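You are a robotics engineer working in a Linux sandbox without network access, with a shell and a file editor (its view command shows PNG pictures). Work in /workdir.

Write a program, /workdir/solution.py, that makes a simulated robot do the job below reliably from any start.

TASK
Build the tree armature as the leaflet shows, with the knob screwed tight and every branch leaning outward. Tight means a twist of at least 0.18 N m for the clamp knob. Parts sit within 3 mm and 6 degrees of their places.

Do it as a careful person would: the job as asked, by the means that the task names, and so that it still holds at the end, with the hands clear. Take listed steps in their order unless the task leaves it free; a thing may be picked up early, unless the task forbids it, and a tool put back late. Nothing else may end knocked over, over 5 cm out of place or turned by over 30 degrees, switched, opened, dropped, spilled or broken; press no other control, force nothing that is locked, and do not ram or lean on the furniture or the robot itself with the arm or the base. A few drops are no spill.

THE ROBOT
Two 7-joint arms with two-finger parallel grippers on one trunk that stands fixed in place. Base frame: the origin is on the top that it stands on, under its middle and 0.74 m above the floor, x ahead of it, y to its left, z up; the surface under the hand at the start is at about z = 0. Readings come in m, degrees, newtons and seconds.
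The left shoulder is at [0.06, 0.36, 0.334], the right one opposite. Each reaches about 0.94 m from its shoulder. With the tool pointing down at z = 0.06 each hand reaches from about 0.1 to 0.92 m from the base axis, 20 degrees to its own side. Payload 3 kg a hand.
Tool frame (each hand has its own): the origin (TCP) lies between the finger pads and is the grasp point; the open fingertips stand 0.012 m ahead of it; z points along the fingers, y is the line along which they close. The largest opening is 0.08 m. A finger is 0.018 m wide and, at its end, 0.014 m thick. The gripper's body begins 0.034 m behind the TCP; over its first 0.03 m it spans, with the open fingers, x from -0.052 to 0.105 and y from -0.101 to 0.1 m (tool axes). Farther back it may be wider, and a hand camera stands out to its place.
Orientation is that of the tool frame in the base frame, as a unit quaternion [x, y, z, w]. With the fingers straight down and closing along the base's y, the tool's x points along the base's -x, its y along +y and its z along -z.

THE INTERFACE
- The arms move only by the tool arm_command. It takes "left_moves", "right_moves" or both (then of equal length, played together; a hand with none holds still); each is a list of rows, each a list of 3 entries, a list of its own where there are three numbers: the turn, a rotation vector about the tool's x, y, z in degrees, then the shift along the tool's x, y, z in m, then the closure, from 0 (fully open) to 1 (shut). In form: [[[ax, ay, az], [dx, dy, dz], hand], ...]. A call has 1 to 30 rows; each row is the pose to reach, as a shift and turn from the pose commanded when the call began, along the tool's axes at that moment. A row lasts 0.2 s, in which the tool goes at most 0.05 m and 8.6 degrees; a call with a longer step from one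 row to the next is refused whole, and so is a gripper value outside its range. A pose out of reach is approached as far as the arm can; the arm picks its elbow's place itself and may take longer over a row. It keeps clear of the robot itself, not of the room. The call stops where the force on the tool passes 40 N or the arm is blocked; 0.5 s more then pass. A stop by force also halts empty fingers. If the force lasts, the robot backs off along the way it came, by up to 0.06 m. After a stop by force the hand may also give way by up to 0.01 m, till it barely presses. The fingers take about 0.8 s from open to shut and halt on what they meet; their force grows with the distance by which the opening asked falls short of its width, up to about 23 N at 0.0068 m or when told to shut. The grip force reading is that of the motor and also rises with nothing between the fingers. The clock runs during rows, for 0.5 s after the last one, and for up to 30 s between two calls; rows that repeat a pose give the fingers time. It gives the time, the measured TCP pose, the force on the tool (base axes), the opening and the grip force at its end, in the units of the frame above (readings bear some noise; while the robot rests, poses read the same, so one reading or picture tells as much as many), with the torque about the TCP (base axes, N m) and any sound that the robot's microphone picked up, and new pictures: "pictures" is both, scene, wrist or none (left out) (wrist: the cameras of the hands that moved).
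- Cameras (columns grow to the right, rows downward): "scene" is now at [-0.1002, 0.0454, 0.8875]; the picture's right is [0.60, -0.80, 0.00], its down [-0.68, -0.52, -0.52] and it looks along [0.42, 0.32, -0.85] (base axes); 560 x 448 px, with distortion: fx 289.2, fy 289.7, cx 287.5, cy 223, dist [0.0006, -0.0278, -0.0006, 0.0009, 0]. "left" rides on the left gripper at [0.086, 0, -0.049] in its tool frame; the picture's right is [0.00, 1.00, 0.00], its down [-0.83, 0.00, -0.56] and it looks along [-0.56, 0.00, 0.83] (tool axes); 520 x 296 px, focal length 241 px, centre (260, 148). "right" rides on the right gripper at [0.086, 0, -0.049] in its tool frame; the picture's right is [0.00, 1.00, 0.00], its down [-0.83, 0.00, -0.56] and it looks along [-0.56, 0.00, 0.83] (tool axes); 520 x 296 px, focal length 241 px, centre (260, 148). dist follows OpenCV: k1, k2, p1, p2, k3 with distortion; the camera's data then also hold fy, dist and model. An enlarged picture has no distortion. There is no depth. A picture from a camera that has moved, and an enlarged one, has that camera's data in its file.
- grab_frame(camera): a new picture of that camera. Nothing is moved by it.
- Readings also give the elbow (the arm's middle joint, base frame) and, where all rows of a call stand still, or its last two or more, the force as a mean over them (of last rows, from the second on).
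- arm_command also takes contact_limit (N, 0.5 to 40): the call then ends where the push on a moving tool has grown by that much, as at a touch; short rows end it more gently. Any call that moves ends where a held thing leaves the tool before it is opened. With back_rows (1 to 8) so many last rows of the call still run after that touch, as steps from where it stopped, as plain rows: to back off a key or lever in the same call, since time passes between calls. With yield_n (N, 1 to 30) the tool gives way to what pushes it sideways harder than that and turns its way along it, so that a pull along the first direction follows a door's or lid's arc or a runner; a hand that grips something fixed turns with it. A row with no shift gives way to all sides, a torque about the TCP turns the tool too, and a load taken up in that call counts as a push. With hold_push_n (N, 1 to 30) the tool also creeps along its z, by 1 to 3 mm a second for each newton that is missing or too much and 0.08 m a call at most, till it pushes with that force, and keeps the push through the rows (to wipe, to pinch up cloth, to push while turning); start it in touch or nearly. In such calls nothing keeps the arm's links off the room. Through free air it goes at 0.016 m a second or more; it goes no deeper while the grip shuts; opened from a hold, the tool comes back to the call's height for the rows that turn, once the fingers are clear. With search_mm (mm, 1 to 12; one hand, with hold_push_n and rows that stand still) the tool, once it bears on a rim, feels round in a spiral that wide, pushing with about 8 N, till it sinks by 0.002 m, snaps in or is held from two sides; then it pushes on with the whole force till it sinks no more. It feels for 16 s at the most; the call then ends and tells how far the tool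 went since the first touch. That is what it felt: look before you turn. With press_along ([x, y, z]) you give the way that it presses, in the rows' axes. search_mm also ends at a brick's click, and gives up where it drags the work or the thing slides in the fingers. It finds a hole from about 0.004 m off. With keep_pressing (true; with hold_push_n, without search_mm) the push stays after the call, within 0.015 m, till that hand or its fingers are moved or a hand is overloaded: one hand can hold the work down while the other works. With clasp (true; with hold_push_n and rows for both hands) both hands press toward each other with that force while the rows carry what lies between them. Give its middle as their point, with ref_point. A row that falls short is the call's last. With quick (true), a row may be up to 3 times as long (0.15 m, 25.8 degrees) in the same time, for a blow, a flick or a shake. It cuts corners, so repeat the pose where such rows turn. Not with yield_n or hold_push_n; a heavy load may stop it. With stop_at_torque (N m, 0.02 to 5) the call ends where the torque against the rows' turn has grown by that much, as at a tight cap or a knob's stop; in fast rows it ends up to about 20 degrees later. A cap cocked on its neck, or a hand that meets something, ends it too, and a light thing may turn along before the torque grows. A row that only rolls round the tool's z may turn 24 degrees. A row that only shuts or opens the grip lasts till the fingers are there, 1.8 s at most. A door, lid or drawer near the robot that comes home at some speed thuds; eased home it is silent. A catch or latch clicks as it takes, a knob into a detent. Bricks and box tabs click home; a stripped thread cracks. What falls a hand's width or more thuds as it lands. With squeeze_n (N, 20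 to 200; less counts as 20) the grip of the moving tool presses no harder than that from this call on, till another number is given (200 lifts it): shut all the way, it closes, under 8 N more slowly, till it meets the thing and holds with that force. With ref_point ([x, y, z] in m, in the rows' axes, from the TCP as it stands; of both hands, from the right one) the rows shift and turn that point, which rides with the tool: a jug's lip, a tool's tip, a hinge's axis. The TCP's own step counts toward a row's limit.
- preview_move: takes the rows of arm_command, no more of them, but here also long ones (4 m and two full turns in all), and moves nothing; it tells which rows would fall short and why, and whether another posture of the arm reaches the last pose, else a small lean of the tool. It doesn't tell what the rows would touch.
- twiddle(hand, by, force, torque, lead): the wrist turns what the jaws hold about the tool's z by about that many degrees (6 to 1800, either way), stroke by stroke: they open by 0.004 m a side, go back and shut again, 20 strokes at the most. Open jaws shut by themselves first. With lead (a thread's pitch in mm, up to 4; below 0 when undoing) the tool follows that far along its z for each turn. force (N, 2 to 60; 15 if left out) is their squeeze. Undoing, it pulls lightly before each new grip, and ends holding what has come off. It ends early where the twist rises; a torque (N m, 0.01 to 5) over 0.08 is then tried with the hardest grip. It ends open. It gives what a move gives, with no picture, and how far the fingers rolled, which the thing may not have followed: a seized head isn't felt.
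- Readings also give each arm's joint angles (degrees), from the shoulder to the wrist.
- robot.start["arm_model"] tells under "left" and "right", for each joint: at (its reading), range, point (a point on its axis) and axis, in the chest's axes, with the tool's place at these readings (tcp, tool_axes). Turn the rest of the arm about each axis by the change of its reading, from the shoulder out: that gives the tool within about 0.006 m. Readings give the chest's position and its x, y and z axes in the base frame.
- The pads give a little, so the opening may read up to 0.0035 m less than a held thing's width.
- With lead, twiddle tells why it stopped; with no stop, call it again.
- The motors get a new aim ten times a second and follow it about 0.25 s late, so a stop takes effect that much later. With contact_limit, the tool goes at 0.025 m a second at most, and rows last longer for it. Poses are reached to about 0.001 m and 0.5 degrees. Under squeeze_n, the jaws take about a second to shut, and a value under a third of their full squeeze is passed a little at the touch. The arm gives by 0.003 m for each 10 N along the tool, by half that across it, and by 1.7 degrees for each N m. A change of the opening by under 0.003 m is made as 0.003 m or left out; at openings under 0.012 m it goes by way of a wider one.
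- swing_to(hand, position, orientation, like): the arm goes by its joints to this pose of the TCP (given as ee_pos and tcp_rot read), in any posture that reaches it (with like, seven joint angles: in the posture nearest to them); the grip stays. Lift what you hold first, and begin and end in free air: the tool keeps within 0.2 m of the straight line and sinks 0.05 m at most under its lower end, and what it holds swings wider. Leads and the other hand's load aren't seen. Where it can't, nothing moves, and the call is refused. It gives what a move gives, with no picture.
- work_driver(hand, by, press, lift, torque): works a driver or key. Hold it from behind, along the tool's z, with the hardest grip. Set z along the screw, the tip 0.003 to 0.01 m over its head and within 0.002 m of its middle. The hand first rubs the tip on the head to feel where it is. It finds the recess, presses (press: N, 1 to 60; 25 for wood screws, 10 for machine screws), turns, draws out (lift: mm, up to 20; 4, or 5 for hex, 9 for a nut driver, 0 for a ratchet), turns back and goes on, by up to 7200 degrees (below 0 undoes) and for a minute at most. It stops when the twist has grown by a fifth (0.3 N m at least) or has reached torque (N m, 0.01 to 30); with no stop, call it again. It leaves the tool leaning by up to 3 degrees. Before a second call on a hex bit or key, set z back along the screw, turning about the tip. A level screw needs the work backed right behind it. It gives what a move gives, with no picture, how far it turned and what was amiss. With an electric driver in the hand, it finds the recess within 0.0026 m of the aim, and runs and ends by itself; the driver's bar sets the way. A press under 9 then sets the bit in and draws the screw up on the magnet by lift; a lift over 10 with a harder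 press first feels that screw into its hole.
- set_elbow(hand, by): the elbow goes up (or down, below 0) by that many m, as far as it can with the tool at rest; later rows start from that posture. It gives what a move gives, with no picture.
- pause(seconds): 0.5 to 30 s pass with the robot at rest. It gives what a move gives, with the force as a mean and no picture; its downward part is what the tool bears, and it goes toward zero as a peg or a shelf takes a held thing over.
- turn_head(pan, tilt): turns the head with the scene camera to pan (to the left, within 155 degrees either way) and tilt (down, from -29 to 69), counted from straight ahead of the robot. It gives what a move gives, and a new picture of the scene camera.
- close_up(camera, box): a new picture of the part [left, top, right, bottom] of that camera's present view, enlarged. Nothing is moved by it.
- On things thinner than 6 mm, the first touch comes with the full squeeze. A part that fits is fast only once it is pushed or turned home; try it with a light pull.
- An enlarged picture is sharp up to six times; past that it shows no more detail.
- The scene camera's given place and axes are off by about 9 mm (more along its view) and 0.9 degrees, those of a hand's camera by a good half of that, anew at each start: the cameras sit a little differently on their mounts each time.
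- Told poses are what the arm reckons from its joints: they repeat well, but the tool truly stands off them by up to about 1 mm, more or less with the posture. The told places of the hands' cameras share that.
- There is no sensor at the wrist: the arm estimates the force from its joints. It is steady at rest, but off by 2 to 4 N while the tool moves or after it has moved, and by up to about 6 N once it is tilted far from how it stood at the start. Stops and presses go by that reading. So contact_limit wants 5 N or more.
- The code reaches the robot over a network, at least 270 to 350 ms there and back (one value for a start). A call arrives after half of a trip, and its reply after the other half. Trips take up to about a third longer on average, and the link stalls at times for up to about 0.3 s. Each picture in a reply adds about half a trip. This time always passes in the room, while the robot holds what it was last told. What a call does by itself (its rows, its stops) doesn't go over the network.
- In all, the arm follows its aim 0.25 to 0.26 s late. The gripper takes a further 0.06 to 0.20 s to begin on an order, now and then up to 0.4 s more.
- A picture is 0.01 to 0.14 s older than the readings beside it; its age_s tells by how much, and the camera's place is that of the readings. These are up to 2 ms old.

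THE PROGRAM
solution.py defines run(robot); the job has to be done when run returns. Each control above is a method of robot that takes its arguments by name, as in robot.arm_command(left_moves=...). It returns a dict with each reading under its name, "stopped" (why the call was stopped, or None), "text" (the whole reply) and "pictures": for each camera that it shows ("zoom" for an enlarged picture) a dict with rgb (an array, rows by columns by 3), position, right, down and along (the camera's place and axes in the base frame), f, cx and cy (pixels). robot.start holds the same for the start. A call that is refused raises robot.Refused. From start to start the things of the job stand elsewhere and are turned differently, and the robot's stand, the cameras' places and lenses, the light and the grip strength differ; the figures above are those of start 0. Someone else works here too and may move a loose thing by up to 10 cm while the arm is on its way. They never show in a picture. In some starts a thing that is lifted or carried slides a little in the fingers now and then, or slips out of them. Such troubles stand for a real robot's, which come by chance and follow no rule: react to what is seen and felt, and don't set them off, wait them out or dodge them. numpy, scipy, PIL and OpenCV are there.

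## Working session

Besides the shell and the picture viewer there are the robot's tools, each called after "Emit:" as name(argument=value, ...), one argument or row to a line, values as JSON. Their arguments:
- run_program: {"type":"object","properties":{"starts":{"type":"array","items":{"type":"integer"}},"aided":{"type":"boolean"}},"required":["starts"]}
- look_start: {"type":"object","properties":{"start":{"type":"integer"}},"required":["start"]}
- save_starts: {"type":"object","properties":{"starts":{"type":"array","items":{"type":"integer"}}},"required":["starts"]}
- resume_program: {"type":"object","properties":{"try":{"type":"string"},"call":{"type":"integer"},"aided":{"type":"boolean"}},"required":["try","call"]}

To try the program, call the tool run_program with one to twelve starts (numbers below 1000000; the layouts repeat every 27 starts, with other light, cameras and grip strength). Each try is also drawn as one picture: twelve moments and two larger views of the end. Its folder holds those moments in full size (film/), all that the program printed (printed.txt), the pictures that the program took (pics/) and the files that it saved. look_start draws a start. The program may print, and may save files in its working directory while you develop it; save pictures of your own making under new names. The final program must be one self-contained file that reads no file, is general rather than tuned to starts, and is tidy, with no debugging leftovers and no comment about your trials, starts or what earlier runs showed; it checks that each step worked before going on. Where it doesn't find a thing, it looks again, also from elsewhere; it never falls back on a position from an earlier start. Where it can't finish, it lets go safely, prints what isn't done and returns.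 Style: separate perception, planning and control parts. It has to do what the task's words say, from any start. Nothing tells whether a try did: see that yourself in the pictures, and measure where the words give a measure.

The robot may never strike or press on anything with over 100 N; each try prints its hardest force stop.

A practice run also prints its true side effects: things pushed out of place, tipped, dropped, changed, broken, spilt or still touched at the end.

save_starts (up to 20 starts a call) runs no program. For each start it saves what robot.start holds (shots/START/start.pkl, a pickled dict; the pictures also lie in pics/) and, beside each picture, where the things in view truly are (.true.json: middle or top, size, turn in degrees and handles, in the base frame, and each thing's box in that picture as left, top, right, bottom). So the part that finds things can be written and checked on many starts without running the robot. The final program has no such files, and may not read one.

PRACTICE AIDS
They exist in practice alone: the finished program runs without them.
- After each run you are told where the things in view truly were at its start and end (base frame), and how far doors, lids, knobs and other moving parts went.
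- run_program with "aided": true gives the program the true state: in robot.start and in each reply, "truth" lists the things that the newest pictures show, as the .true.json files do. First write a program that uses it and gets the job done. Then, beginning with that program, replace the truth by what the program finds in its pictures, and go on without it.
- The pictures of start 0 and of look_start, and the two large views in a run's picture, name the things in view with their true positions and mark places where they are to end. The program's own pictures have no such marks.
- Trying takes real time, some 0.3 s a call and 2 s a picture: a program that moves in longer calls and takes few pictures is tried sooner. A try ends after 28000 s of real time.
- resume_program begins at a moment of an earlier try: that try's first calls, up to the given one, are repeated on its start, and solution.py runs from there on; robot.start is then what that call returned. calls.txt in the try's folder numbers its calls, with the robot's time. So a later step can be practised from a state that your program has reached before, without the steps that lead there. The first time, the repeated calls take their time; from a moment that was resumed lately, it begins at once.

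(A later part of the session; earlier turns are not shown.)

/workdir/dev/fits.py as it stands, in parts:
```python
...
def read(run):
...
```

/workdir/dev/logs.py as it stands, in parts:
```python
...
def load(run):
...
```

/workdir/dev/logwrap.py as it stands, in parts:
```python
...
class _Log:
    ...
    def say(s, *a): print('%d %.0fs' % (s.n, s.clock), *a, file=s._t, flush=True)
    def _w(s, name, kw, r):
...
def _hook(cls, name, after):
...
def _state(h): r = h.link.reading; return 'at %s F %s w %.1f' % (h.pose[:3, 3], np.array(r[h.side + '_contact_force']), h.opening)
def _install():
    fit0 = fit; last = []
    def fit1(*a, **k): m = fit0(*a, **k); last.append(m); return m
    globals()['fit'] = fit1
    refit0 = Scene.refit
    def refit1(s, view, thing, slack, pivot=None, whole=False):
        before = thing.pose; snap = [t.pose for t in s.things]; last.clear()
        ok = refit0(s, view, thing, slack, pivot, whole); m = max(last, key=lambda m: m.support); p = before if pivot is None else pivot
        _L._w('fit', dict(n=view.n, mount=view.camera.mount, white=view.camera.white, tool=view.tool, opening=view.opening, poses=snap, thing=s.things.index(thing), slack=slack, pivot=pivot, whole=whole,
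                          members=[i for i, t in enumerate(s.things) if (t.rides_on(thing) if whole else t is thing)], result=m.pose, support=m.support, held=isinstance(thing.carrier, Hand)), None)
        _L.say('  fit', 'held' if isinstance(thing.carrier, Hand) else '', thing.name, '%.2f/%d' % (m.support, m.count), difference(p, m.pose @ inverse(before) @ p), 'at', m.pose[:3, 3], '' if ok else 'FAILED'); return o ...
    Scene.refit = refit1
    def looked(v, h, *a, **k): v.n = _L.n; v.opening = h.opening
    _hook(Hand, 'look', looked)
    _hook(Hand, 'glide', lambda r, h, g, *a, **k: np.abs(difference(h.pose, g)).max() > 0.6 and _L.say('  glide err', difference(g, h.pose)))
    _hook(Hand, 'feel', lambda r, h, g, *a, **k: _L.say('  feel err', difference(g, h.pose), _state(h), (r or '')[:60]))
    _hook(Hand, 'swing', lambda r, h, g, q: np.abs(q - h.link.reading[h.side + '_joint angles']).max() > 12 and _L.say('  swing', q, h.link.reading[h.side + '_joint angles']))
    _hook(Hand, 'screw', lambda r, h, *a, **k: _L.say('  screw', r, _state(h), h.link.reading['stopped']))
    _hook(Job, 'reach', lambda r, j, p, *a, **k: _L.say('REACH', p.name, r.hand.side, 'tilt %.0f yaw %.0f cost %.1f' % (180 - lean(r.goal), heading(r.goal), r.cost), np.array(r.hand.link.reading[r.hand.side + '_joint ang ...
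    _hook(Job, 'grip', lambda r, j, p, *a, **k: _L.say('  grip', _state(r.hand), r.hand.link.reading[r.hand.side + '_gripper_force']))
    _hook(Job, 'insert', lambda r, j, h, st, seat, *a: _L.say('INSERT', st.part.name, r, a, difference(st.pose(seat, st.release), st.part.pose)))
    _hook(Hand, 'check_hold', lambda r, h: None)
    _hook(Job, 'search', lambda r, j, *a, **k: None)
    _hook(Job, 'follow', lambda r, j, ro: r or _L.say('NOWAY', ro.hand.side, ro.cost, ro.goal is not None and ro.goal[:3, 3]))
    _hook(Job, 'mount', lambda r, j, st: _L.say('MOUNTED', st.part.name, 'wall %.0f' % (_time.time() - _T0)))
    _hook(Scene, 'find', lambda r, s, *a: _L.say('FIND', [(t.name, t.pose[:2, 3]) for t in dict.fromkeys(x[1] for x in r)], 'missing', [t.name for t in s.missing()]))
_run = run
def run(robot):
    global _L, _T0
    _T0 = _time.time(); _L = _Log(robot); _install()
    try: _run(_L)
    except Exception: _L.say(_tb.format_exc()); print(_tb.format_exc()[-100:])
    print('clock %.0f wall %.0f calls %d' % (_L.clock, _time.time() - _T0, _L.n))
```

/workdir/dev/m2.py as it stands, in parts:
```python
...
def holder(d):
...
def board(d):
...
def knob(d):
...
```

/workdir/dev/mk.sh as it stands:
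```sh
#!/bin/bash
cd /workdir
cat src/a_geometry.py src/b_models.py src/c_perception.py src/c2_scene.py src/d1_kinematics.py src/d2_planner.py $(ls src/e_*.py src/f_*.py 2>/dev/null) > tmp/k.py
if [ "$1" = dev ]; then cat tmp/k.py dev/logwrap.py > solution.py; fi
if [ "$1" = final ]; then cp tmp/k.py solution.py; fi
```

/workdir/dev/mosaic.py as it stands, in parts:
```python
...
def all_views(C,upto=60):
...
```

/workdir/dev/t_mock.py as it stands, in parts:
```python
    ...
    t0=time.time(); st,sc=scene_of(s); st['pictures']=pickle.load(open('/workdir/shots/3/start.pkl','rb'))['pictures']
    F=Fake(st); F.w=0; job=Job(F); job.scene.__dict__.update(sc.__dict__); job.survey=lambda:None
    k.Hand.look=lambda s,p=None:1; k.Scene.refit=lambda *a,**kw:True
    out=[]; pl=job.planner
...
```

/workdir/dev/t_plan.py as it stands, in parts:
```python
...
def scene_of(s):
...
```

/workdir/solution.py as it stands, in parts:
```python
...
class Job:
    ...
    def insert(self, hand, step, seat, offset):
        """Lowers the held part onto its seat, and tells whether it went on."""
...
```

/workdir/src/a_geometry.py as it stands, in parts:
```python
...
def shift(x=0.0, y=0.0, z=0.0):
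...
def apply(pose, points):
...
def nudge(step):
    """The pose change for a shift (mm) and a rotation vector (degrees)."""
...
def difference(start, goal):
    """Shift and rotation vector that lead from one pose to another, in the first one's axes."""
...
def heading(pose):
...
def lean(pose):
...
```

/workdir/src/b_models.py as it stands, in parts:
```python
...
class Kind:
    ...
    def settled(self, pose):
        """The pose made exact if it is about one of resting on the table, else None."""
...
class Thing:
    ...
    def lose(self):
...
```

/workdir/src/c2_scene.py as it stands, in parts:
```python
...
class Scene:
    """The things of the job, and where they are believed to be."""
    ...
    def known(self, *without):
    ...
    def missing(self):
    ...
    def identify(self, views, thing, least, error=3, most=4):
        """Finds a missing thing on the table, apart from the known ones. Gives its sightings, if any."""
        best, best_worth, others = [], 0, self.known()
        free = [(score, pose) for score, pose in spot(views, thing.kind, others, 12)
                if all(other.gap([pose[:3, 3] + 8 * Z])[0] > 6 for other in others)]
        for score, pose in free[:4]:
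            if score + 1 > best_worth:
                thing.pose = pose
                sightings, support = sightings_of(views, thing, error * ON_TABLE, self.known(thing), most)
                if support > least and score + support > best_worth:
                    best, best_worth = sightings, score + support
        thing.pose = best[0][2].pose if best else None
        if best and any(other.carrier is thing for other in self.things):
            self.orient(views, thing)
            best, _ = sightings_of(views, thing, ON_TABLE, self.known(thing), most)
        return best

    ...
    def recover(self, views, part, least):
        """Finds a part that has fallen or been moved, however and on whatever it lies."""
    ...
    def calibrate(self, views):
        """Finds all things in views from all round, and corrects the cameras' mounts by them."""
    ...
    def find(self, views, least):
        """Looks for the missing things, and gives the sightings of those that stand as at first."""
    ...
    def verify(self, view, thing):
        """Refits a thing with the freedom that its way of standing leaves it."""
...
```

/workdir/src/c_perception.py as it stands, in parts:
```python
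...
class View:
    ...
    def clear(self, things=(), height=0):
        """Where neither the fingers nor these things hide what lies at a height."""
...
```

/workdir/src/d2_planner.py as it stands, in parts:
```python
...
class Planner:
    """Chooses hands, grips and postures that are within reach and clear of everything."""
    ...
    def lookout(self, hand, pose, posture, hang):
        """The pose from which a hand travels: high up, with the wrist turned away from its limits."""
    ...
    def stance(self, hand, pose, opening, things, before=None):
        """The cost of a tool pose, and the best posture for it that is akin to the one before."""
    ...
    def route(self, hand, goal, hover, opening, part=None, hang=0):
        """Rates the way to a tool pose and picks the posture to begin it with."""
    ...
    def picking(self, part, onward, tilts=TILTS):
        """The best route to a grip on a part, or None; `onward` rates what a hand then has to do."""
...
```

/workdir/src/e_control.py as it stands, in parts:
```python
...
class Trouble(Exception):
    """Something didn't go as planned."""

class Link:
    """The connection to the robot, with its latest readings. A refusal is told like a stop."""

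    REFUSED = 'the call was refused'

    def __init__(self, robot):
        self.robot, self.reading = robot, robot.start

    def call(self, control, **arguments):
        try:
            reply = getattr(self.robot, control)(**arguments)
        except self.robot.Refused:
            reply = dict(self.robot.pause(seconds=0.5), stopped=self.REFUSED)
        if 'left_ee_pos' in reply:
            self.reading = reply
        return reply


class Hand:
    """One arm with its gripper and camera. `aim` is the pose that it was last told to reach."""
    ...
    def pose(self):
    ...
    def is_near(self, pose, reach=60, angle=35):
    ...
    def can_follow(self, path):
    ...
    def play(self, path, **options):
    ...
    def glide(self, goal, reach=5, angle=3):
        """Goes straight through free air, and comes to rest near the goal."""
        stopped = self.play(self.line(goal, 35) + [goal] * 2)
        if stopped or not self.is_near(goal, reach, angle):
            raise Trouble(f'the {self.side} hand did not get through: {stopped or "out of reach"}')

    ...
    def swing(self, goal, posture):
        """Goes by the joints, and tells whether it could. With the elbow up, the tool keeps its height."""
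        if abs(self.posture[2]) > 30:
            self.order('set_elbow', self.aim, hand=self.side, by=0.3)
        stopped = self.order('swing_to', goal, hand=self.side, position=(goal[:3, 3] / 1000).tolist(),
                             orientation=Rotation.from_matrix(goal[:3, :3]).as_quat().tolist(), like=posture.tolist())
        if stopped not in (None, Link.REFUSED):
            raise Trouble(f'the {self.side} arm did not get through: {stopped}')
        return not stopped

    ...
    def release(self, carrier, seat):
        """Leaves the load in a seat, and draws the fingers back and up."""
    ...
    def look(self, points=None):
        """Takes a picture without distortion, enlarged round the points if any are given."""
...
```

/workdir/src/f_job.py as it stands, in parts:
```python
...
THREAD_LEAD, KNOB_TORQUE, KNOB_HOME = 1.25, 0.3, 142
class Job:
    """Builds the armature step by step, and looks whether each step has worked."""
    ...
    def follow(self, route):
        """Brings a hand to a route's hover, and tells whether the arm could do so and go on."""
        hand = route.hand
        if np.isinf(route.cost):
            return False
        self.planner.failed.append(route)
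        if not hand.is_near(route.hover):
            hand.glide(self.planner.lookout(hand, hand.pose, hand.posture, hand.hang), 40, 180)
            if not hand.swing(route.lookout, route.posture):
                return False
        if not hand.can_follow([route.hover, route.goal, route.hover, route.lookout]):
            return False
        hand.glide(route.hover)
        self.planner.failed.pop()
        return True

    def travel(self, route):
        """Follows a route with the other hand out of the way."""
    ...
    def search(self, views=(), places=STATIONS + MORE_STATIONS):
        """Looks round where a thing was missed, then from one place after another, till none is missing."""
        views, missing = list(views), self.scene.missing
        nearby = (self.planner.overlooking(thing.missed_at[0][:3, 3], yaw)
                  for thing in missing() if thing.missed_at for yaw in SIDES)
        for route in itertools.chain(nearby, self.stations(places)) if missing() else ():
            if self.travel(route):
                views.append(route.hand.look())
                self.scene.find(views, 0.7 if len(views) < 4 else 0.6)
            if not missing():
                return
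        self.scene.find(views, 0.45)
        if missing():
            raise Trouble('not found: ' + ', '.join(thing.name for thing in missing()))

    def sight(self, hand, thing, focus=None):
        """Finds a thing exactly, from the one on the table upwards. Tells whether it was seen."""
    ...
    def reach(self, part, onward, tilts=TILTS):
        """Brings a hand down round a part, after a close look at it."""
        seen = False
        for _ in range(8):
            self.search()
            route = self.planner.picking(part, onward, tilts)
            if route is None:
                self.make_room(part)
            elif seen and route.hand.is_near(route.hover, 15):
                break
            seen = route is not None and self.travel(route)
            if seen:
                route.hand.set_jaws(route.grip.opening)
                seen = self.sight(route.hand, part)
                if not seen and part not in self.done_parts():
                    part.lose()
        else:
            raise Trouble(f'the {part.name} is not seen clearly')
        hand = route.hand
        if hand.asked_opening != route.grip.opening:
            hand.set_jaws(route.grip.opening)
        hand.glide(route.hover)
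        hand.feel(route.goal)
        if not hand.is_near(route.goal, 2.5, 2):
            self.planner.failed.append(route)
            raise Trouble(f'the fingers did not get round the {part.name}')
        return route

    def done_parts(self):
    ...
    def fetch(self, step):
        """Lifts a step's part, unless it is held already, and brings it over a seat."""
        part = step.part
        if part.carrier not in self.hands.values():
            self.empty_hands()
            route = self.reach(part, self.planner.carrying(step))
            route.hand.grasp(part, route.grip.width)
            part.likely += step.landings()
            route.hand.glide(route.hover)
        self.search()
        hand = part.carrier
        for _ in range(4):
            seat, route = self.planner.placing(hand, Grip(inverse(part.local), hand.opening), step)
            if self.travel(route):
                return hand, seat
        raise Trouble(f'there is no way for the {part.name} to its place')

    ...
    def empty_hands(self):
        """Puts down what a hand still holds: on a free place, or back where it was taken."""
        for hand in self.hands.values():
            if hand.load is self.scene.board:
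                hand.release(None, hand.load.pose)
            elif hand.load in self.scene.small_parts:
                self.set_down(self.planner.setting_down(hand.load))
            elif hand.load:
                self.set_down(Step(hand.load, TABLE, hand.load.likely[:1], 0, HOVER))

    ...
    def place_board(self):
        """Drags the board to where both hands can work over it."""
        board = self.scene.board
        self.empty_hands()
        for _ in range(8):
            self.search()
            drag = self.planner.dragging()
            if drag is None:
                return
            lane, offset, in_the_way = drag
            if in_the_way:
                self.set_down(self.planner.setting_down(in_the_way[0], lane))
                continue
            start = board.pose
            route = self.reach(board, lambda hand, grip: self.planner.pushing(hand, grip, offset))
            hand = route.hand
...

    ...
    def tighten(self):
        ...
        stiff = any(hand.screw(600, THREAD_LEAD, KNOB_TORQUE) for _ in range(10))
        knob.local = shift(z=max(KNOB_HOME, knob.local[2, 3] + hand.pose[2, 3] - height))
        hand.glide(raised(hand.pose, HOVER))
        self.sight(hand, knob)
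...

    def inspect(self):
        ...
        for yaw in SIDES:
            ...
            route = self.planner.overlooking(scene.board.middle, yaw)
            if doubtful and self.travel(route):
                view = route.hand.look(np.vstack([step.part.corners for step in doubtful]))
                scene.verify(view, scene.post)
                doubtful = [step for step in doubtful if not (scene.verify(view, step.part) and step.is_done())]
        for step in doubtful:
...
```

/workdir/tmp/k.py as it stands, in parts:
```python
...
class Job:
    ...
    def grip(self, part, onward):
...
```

```bash
cd /workdir && python - <<'EOF'
def sub(path, old, new, count=1):
    s = open(path).read()
    assert s.count(old) >= 1, (path, old)
    open(path, 'w').write(s.replace(old, new, count))
J='src/f_job.py'
sub(J, '''        self.planner.failed.append(route)
        if not hand.is_near(route.hover):
            hand.glide(self.planner.lookout(hand, hand.pose, hand.posture, hand.hang), 40, 180)
            if not hand.swing(route.lookout, route.posture):
                return False
        if not hand.can_follow([route.hover, route.goal, route.hover, route.lookout]):
            return False
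        hand.glide(route.hover)
        self.planner.failed.pop()
        return True
''', '''        try:
            near = hand.is_near(route.hover)
            if not near:
                hand.glide(self.planner.lookout(hand, hand.pose, hand.posture, hand.hang), 40, 180)
                near = hand.swing(route.lookout, route.posture)
            if near and hand.can_follow([route.hover, route.goal, route.hover, route.lookout]):
                hand.glide(route.hover)
                return True
        except Blocked:
            self.planner.failed.append(route)
            raise
        self.planner.failed.append(route)
        return False
''')
sub(J, '''                seen = self.sight(route.hand, part)
                if not seen and part not in self.done_parts():
                    part.lose()
''', '''                if not self.sight(route.hand, part) and part not in self.done_parts():
                    part.lose()
                seen = part.pose is not None
''')
sub(J, '''            if hand.load is self.scene.board:
                hand.release(None, hand.load.pose)
            elif hand.load in''', '''            if hand.load in''')
sub(J, '''        board = self.scene.board
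        self.empty_hands()
        for _ in range(8):''', '''        board = self.scene.board
        self.empty_hands()
        for _ in range(8):''')
sub(J, '''        knob.local = shift(z=max(KNOB_HOME, knob.local[2, 3] + hand.pose[2, 3] - height))
''', '''        knob.local = shift(z=KNOB_HOME if stiff else max(KNOB_HOME, knob.local[2, 3] + hand.pose[2, 3] - height))
''')
sub(J, '''            if doubtful and self.travel(route):
                view = route.hand.look(np.vstack([step.part.corners for step in doubtful]))
                scene.verify(view, scene.post)
''', '''            if doubtful and self.travel(route) and self.sight(route.hand, scene.post):
                view = route.hand.look(np.vstack([step.part.corners for step in doubtful]))
''')
sub(J, '''        self.empty_hands()
        for hand, parking in''', '''        self.scene.things = self.scene.known()
        self.empty_hands()
        for hand, parking in''')
sub(J, '''        self.scene.find(views, 0.45)
        if missing():
''', '''        self.scene.find(views, 0.45)
        if self.scene.leaflet in missing():
            self.scene.things.remove(self.scene.leaflet)
        if missing():
''')
E='src/e_control.py'
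sub(E, '''class Link:''', '''class Blocked(Trouble):
    """An arm has met something, or the end of its reach."""


class Link:''')
sub(E, "raise Trouble(f'the {self.side} hand did not get through", "raise Blocked(f'the {self.side} hand did not get through")
sub(E, "raise Trouble(f'the {self.side} arm did not get through", "raise Blocked(f'the {self.side} arm did not get through")
sub('src/c2_scene.py', "best, best_worth, others = [], 0, self.known()\n", "best, best_worth, others = [], 0, self.known(thing)\n")

W='dev/logwrap.py'
s=open(W).read()
a=s.index("    _hook(Job, 'grip'"); b=s.index("_run = run")
s=s[:a]+'''    _hook(Hand, 'grasp', lambda r, h, *a: _L.say('  grip', _state(h), h.link.reading[h.side + '_gripper_force']))
    _hook(Job, 'insert', lambda r, j, h, st, seat, *a: _L.say('INSERT', st.part.name, r, a, 'tilt %.0f' % (180 - lean(h.pose)), difference(st.pose(seat, st.release), st.part.pose)))
    _hook(Hand, 'order', lambda *a, **k: None)
    _hook(Job, 'search', lambda r, j, *a, **k: None)
    _hook(Job, 'tighten', lambda r, j: _L.say('TIGHT', j.scene.knob.local[:3, 3]))
    _hook(Job, 'make_room', lambda r, j, p: _L.say('MADE ROOM', p.name))
    _hook(Job, 'follow', lambda r, j, ro: r or _L.say('NOWAY', ro.hand.side, ro.cost, ro.goal is not None and ro.goal[:3, 3]))
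    _hook(Job, 'mount', lambda r, j, st: _L.say('MOUNTED', st.part.name, 'wall %.0f' % (_time.time() - _T0)))
    _hook(Scene, 'find', lambda r, s, v, *a: v and _L.say('FIND', [(t.name[:9], t.pose[:2, 3].round()) for t in dict.fromkeys(x[1] for x in r) if t.pose is not None], 'missing', [t.name for t in s.missing()]))
    recover0 = Scene.recover
    def recover1(s, views, part, least):
        snap = [t.pose for t in s.things]; last.clear(); t0 = _time.time(); recover0(s, views, part, least)
        _L._w('fit', dict(n=-1, recover=_L.n, views=[(v.n, v.camera.mount, v.camera.white, v.tool, v.opening) for v in views], poses=snap, thing=s.things.index(part), likely=part.likely, missed=part.missed_at, result=part.pose, least=least), None)
        top = sorted(last[1::2], key=lambda m: -m.support)[:4]
        _L.say('RECOVER', part.name, len(views), part.pose is not None and '%s lean %.0f' % (part.middle, lean(part.pose)), ['%.2f/%d %s' % (m.support, m.count, apply(m.pose, part.shape.middle).round()) for m in top], '%.0fs' % (_time.time() - t0))
    Scene.recover = recover1
    def drop(h, when):
        key = (h.load.name, when) if h.load else None
        if key in _DROPS:
            _DROPS.remove(key); _L.say('INJECTED DROP', key, h.load.middle)
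            for c in (1 - min(h.opening + 25, 80) / 80, 1): h.link.call('arm_command', **{h.side + '_moves': [[[0, 0, 0], [0, 0, 0], c]] * 3})
            h.play([h.aim])
    swing0, load0 = Hand.swing, Job.sight_load
    def swing1(h, *a): drop(h, 'high'); r = swing0(h, *a); drop(h, 'arrive'); return r
    def load1(j, h): drop(h, 'hover'); return load0(j, h)
    Hand.swing, Job.sight_load = swing1, load1
_PLANS = []
_DROPS = []
'''+s[b:]
s=s.replace("    try: _run(_L)\n","    if _PLANS: _DROPS.extend(_PLANS[int(abs(sum(robot.start['right_ee_pos']) + sum(robot.start['left_ee_pos'])) * 1e4) % len(_PLANS)]); _L.say('PLAN', _DROPS)\n    try: _run(_L)\n")
s=s.replace("def refit1(s, view, thing, slack, pivot=None, whole=False):","def refit1(s, view, thing, slack, pivot=None, whole=False):")
s=s.replace("print('clock %.0f wall %.0f calls %d'","print('clock %.0f wall %.0f calls %d'")
open(W,'w').write(s)

M='dev/t_mock.py'
s=open(M).read()
s=s.replace("job.survey=lambda:None","job.survey=job.planner.fence_in").replace("k.Scene.refit=lambda *a,**kw:True","k.Scene.refit=lambda *a,**kw:True; k.Scene.shows=lambda *a:True")
open(M,'w').write(s)
EOF
cat dev/t_plan.py | head -30; dev/mk.sh; python dev/t_mock.py 27 28 29 31 32 33 34 36 38 39 2>&1 | tail -20
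```

```text
import sys,time,pickle,os; sys.path.insert(0,'/workdir/dev'); sys.path.insert(0,'/workdir/tmp')
from logs import *
from k import *
np.set_printoptions(precision=1,suppress=True,linewidth=200)
def tool(st,h): return frame(1000*np.array(st[h+'_ee_pos']),Rotation.from_quat(st[h+'_tcp_rot']).as_matrix())
def views_of(L):
    st=L[0][2]; V=[]; cams={h:Camera(st['pictures'][h],tool(st,h)) for h in('left','right')}
    for n,kw,r in L:
        if isinstance(r,str): continue
        if 'left_ee_pos' in r: st=r
        if n=='close_up' and kw['box'][0]==0:
            h=kw['camera']; V.append(View(r['pictures']['zoom'],cams[h],tool(st,h),st[h+'_grip_width']*1000))
    return cams,V
class H:
    def __init__(s,st,side): s.side=side; s.kinematics=Kinematics(st,side)
    def is_near(s,p): return False
def scene_of(s):
    f=f'/workdir/tmp/scene{s}.pkl'; sc=Scene()
    if not os.path.exists(f):
        L=load(f'012_start{s}'); cams,V=views_of(L); sc.calibrate(V)
        pickle.dump(({k:v for k,v in L[0][2].items() if k!='pictures'},[t.local for t in sc.things]),open(f,'wb'))
    st,loc=pickle.load(open(f,'rb'))
    for t,l in zip(sc.things,loc): t.local=l
    return st,sc
if __name__=='__main__':
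  for s in sys.argv[1:]:
    t0=time.time(); st,sc=scene_of(s); hands=[H(st,h) for h in('left','right')]; pl=Planner(sc,hands)
    c,d=pl.board_shift(); p=sc.board.pose[:3,3]+d
    line=f'{int(s)%27} miss {[t.name for t in sc.missing()]} holder {heading(sc.holder.pose):.0f} cost {c:.1f} d {d[:2]} rl {np.hypot(*(p[:2]-(60,360))):.0f} rr {np.hypot(*(p[:2]-(60,-360))):.0f}'
    for t in sc.things[2:10]:
0 [371.9 128.8]  fou:l0/0.5>0.0 boa:l30/0.0 pos:l15/0.0>0.1 lar:r0/0.2>0.1 med:r30/0.2>0.2 sma:r15/0.7>0.1 fou:l0/0.0>0.1 spa:l30/2.9>0.2 two:r0/0.3>0.0 kno:l0/0.5>0.0 kno:l0/0.0 lon:l3/2.8>0.5 lon:l3/2.9>0.8 lon:l12/2.0>0.1 lon:l12/2.9>1.2 sho:l12/2.3>0.1 sho:l3/2.3>1.5 26s swivel 38
1 [410.8 255. ]  boa:r0/0.0 pos:l0/0.0>0.1 lar:l15/0.2>0.2 med:r15/0.5>0.2 sma:r0/0.0>0.1 fou:r0/0.0>0.1 spa:l45/0.2>0.5 two:r0/0.0>0.0 kno:l60/0.9>0.0 kno:r0/0.0 lon:l3/2.0>0.1 lon:l3/1.6>0.2 lon:l12/1.7>0.2 lon:l12/1.5>0.0 sho:l12/1.0>0.1 sho:l3/0.3>0.1 20s swivel 37
2 [414.3 186.9]  fou:r0/0.0>0.0 boa:r0/0.0 pos:l0/0.0>0.0 lar:r30/0.2>0.3 med:l0/0.1>0.1 sma:r0/0.1>0.1 fou:r0/0.0>0.1 spa:l30/1.0>0.2 two:r0/0.0>0.0 kno:l45/1.7>0.0 kno:r0/0.0 lon:l3/3.0>0.0 lon:l3/1.8>0.6 lon:l3/2.6>0.0 lon:l12/1.9>0.8 sho:l12/1.7>0.1 sho:l12/0.4>0.5 24s swivel 32
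4 [373.4 125. ]  fou:l15/0.3>0.1 boa:r0/0.0 pos:l15/0.0>0.1 lar:r15/0.3>0.1 med:l0/0.0>0.1 sma:r15/1.2>0.2 fou:l15/0.1>0.3 spa:r15/0.2>0.2 two:r0/0.2>0.0 kno:l45/2.1>0.1 kno:l0/0.0 lon:l3/3.1>3.1 lon:l3/3.4>0.4 lon:l3/4.5>0.0 lon:l3/5.5>0.3 sho:l12/3.1>0.1 sho:l3/2.0>1.4 24s swivel 20
5 [403.9 253. ]  sma:r0/0.0>0.2 fou:l0/0.1>0.0 boa:r15/0.2 pos:l0/0.2>0.2 lar:r0/0.1>0.1 med:r0/0.0>0.1 sma:l0/0.0>0.3 fou:l0/0.0>0.3 spa:l30/2.5>0.2 two:l0/0.0>0.1 kno:l0/0.5>0.0 kno:l0/0.0 lon:l3/2.4>0.0 lon:l12/1.1>0.4 lon:l12/1.4>0.3 lon:l12/2.2>0.4 sho:l12/2.4>0.1 sho:l12/1.3>0.3 26s swivel 68
6 [395.2 157. ]  fou:r0/0.0>0.0 boa:r0/0.0 pos:l15/0.0>0.1 lar:l0/0.6>0.1 med:r0/0.0>0.1 sma:r0/0.1>0.1 fou:r0/0.0>0.1 spa:l30/0.4>0.2 two:r0/0.1>0.0 kno:l15/0.3>0.0 kno:l0/0.0 lon:l3/2.4>0.0 lon:l3/2.8>1.0 lon:l12/1.8>0.0 lon:l12/2.5>0.1 sho:l12/1.9>0.1 sho:l12/1.4>0.2 26s swivel 31
7 [402.5 193.4]  fou:l0/0.0>0.3 boa:r0/0.0 pos:l0/0.1>0.0 lar:r15/0.2>0.1 med:r0/0.0>0.1 sma:r0/0.0>0.1 fou:l0/0.3>0.1 spa:l30/2.5>0.2 two:l0/0.0>0.0 kno:l30/1.0>0.0 kno:l0/0.0 lon:l3/2.9>1.6 lon:l3/1.8>0.3 lon:l3/2.6>0.2 lon:l12/1.8>0.1 sho:l12/1.9>0.1 sho:l12/0.5>0.5 23s swivel 36
9 [422.8 253.7]  boa:r0/0.0 pos:l0/0.3>0.0 lar:r15/0.2>0.2 med:r15/0.1>0.2 sma:r0/0.1>0.1 fou:l0/0.0>0.1 spa:r15/0.7>0.2 two:r0/0.0>0.0 kno:l60/0.1>0.0 kno:r0/0.0 lon:l3/3.4>1.9 lon:l3/2.9>0.3 lon:l3/3.4>0.7 lon:l3/4.3>0.0 sho:l12/2.1>0.1 sho:l3/1.0>0.3 20s swivel 21
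11 [373.6 144.3]  fou:l15/0.0>0.1 boa:r0/0.0 pos:l15/0.1>0.1 lar:l0/0.5>0.1 med:r0/0.0>0.1 sma:r0/0.3>0.1 fou:l0/0.6>0.1 spa:l45/0.4>0.5 two:r0/0.2>0.0 kno:l30/0.2>0.1 kno:l0/0.0 lon:l12/1.3>1.6 lon:l3/2.8>0.7 lon:l3/4.4>0.0 lon:l12/2.5>0.1 sho:l12/2.0>0.1 sho:l3/2.4>1.6 25s swivel 35
12 [350.6 111.1]  sma:l30/0.1>0.0 fou:l0/0.0>0.0 boa:l30/0.1 pos:l0/0.4>0.0 lar:r0/0.6>0.2 med:l15/1.1>0.2 sma:l15/0.0>0.2 fou:l0/0.0>0.1 spa:l30/0.8>0.2 two:r0/0.2>0.1 kno:l15/0.1>0.0 kno:l0/0.0 lon:l3/2.5>1.4 lon:l3/2.2>0.2 lon:l3/2.9>0.5 lon:l12/1.9>0.0 sho:l12/1.8>0.1 sho:l3/0.7>1.0 34s swivel 38
```

```bash
cd /workdir && grep -h "REACH" runs/01[4-7]*/trace.txt | awk '{for(i=1;i<=NF;i++) if($i=="tilt" && $(i+1)>20) print}' | cut -c1-140; cat > dev/t_costs.py <<'EOF'
from t_plan import *
class H2(H):
    load=None
for s,name in ((28,'knob'),(36,'knob'),(28,'spacer'),(29,'knob')):
    st,sc=scene_of(s); hands=[H2(st,h) for h in('left','right')]; pl=Planner(sc,hands); part=getattr(sc,name)
    for t in sc.small_parts:
        if t is not part and t is not sc.knob: t.local=None
    sc.board.local=None
    print(s,name,part.pose[:3,3], np.hypot(*(part.pose[:2,3]-(60,360))))
    for tilt in (0,15,30,45,60):
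        r=pl.picking(part,lambda h,g:0,(tilt,))
        if r:
            q=None; out=[]
            for p in (r.goal,r.hover,r.hover@nudge(difference(r.hover,r.lookout)/2),r.lookout):
                c,q=pl.stance(r.hand,p,r.grip.opening,sc.known(part),q); out.append('%.1f q4=%.0f q6=%.0f'%(c,q[3],q[5]))
            print('  ',tilt,r.hand.side,'%.1f + %.1f'%(r.grip.cost,r.cost),out)
EOF
python dev/t_costs.py
```

```text
63 137s REACH board left tilt 30 yaw 179 cost 0.1 [ -6.3  10.6   0.8 160.2  -4.9  39.2  -1.2]
170 369s REACH spacer left tilt 45 yaw -147 cost 0.2 [-13.2  17.4  -9.4 159.8  13.1  48.4  -3. ]
192 395s REACH spacer left tilt 30 yaw -149 cost 1.4 [-23.1  13.2   0.2 162.2   7.   34.7   1. ]
234 472s REACH knob left tilt 30 yaw -161 cost 0.3 [-27.7  15.1  -3.3 159.8  -9.1  34.8  -3.1]
208 435s REACH spacer left tilt 30 yaw -90 cost 0.9 [-54.8  11.9   2.1 165.1  34.1  32.3   4.1]
239 498s REACH spacer left tilt 45 yaw -83 cost 0.5 [-73.3  16.1   2.5 163.1  25.   45.7   1.3]
77 141s REACH board left tilt 30 yaw 180 cost 0.0 [ -6.5   9.1   1.2 160.7  -5.1  40.2  -1. ]
167 316s REACH small ring left tilt 45 yaw 133 cost 1.0 [ 42.9  16.1  -2.7 165.8  -5.9  43.   -0.5]
221 408s REACH spacer left tilt 30 yaw -179 cost 1.0 [-42.1  11.    2.2 165.9 -36.3  32.7  -3.1]
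119 225s REACH large ring right tilt 45 yaw 168 cost 2.9 [ 69.6  32.9   4.4 127.4  65.7  47.5  27.7]
213 403s REACH spacer left tilt 30 yaw 178 cost 0.3 [-16.7  11.7  -0.4 163.9 -16.3  34.   -2.9]
259 483s REACH knob left tilt 45 yaw -134 cost 0.5 [-46.   16.   -2.7 165.   -2.1  44.   -1.2]
213 377s REACH spacer left tilt 30 yaw 167 cost 0.2 [-19.   12.8   3.9 161.6 -25.2  35.3  -2.9]
211 379s REACH spacer left tilt 30 yaw -167 cost 0.8 [ -7.3  10.5  -2.5 166.9   4.1  32.7  -0.8]
321 566s REACH knob left tilt 30 yaw -132 cost 0.3 [-35.9  12.6   0.5 164.5  11.2  32.8   1.6]
196 362s REACH spacer left tilt 30 yaw -166 cost 1.3 [-11.8  12.5  -0.6 162.2   1.8  35.3  -0.3]
261 469s REACH knob left tilt 45 yaw -148 cost 0.4 [-28.7  16.2  -6.3 164.7  -1.3  44.2  -2.4]
28 knob [174.1 424.5  -0. ] 131.09563947875532
   45 left 4.2 + 13.4 ['5.9 q4=165 q6=88', '6.8 q4=169 q6=114', '0.7 q4=160 q6=80', '0.1 q4=136 q6=98']
   60 left 7.4 + 0.9 ['0.4 q4=159 q6=57', '0.3 q4=164 q6=71', '0.0 q4=147 q6=96', '0.2 q4=123 q6=116']
36 knob [201.9 389.8  -0. ] 144.98603484432851
   45 left 4.2 + 4.7 ['1.8 q4=164 q6=75', '2.1 q4=167 q6=109', '0.6 q4=159 q6=79', '0.1 q4=137 q6=97']
   60 left 7.4 + 1.7 ['1.0 q4=160 q6=54', '0.5 q4=165 q6=70', '0.1 q4=151 q6=93', '0.1 q4=131 q6=109']
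28 spacer [240.5 426.    0. ] 192.2026805214705
   0 left 0.0 + 20.1 ['2.2 q4=164 q6=-0', '9.0 q4=166 q6=-21', '8.7 q4=172 q6=93', '0.3 q4=158 q6=67']
   15 left 0.5 + 21.5 ['10.2 q4=163 q6=-10', '7.5 q4=162 q6=-27', '3.6 q4=168 q6=82', '0.2 q4=149 q6=78']
   30 left 1.9 + 3.3 ['1.0 q4=164 q6=68', '1.6 q4=167 q6=90', '0.8 q4=158 q6=74', '0.0 q4=139 q6=90']
   45 left 4.2 + 0.2 ['0.0 q4=160 q6=48', '0.1 q4=163 q6=64', '0.0 q4=150 q6=85', '0.0 q4=131 q6=103']
   60 left 7.4 + 0.3 ['0.0 q4=150 q6=64', '0.0 q4=153 q6=76', '0.2 q4=141 q6=97', '0.1 q4=123 q6=115']
29 knob [157.  484.7  -0. ] 157.98493069633903
   30 left 1.9 + 19.2 ['7.3 q4=168 q6=83', '10.9 q4=171 q6=105', '0.9 q4=161 q6=74', '0.0 q4=139 q6=91']
   45 left 4.2 + 1.7 ['0.3 q4=165 q6=44', '1.3 q4=169 q6=61', '0.0 q4=152 q6=85', '0.0 q4=130 q6=103']
   60 left 7.4 + 0.2 ['0.0 q4=155 q6=60', '0.0 q4=159 q6=73', '0.0 q4=144 q6=96', '0.1 q4=123 q6=116']
```

```bash
cd /workdir && cat > dev/t_rec.py <<'EOF'
from mosaic import *
import time
for run in sys.argv[1:]:
    C,F=read(run); V=all_views(C,45)[:7]; sc=Scene(); t0=time.time(); sc.calibrate(V)
    print(run,'missing',[t.name for t in sc.missing()],'holder',sc.holder.pose is not None and (sc.holder.pose[:2,3],round(heading(sc.holder.pose))),'%.0fs'%(time.time()-t0))
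    out=[]
    for part in (sc.rings[2],sc.spacer,sc.knob,sc.upper_hub):
        p=part.pose; part.pose=shift(60,40)@p; part.lose(); t0=time.time(); sc.recover(V,part,0.5)
        out.append('%s %s %.0fs'%(part.name,None if part.pose is None else (difference(p,part.pose)[:5].round(1),part.kind.settled(part.pose) is not None),time.time()-t0)); part.pose=p
    print('   ',*out,sep='\n    ')
EOF
python dev/t_rec.py 017_start4 017_start6
```

```text
017_start4 missing [] holder (array([423.4, 566.9]), -101) 5s
   
    small ring (array([ 0.1, -0.4, -0.3,  0.9, -3.8]), True) 4s
    spacer (array([ 0.2,  0.2,  0.6,  0.3, -0.3]), True) 7s
    knob (array([-0.2,  0.1, -1. ,  0.1, -1.4]), True) 4s
    two-way hub (array([ 0.6, -0.3,  0.3, -1.3, -1.9]), True) 4s
017_start6 missing [] holder (array([419.8, 562.3]), -109) 4s
   
    small ring (array([ 0.7, -1. , -0. , -4.8, -3.7]), True) 3s
    spacer (array([-0. ,  0.1,  1.8, -1.5,  4.3]), True) 5s
    knob (array([-1.6,  0.6, -3.2, -1.1, -0.7]), True) 3s
    two-way hub (array([ 0.3, -0. , -0.3, -0. , -1. ]), True) 5s
```

```bash
cd /workdir && cat > dev/plans.py <<'EOF'
import pickle,glob,sys,re
def key(s):
    f=sorted(glob.glob(f'/workdir/runs/*_start{s}/log.pkl'))
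    st=pickle.load(open(f[-1],'rb'))[2] if f else pickle.load(open(f'/workdir/shots/{s}/start.pkl','rb'))
    return int(round(abs(sum(st['right_ee_pos'])+2*sum(st['left_ee_pos']))*200))
def write(plans):
    d={key(s):[tuple(x.strip().rsplit(' ',1)) for x in p.split(',') if x.strip()] for s,p in plans.items()}
    assert len(d)==len(plans), d
    s=open('/workdir/dev/logwrap.py').read()
    s=re.sub(r'_PLANS = .*', '_PLANS = %r'%d, s, 1)
    open('/workdir/dev/logwrap.py','w').write(s); print(d.keys())
EOF
python - <<'EOF'
import sys,re; sys.path.insert(0,'/workdir/dev')
s=open('/workdir/dev/logwrap.py').read()
s=re.sub(r"    if _PLANS: .*\n","    _DROPS.extend(_PLANS.get(int(round(abs(sum(robot.start['right_ee_pos']) + 2 * sum(robot.start['left_ee_pos'])) * 200)), [])); _L.say('PLAN', _DROPS)\n",s)
open('/workdir/dev/logwrap.py','w').write(s)
import plans
plans.write({0:'long branch high, short branch arrive',2:'post high, long branch hover',3:'spacer high, knob arrive, short branch high',7:'large ring hover, long branch arrive',5:'post arrive, medium ring arrive, short branch hover',36:'four-way hub hover, knob hover, long branch high',38:'two-way hub arrive, spacer hover, long branch arrive',39:'post hover, small ring high, short branch high',1:'',4:'',6:'',8:''})
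EOF
cd /workdir; dev/mk.sh dev; python -c "import solution" && python -m pyflakes solution.py 2>/dev/null | head
```

```text
dict_keys([679, 684, 699, 663, 656, 695, 668, 696, 709, 713, 671, 688])
```

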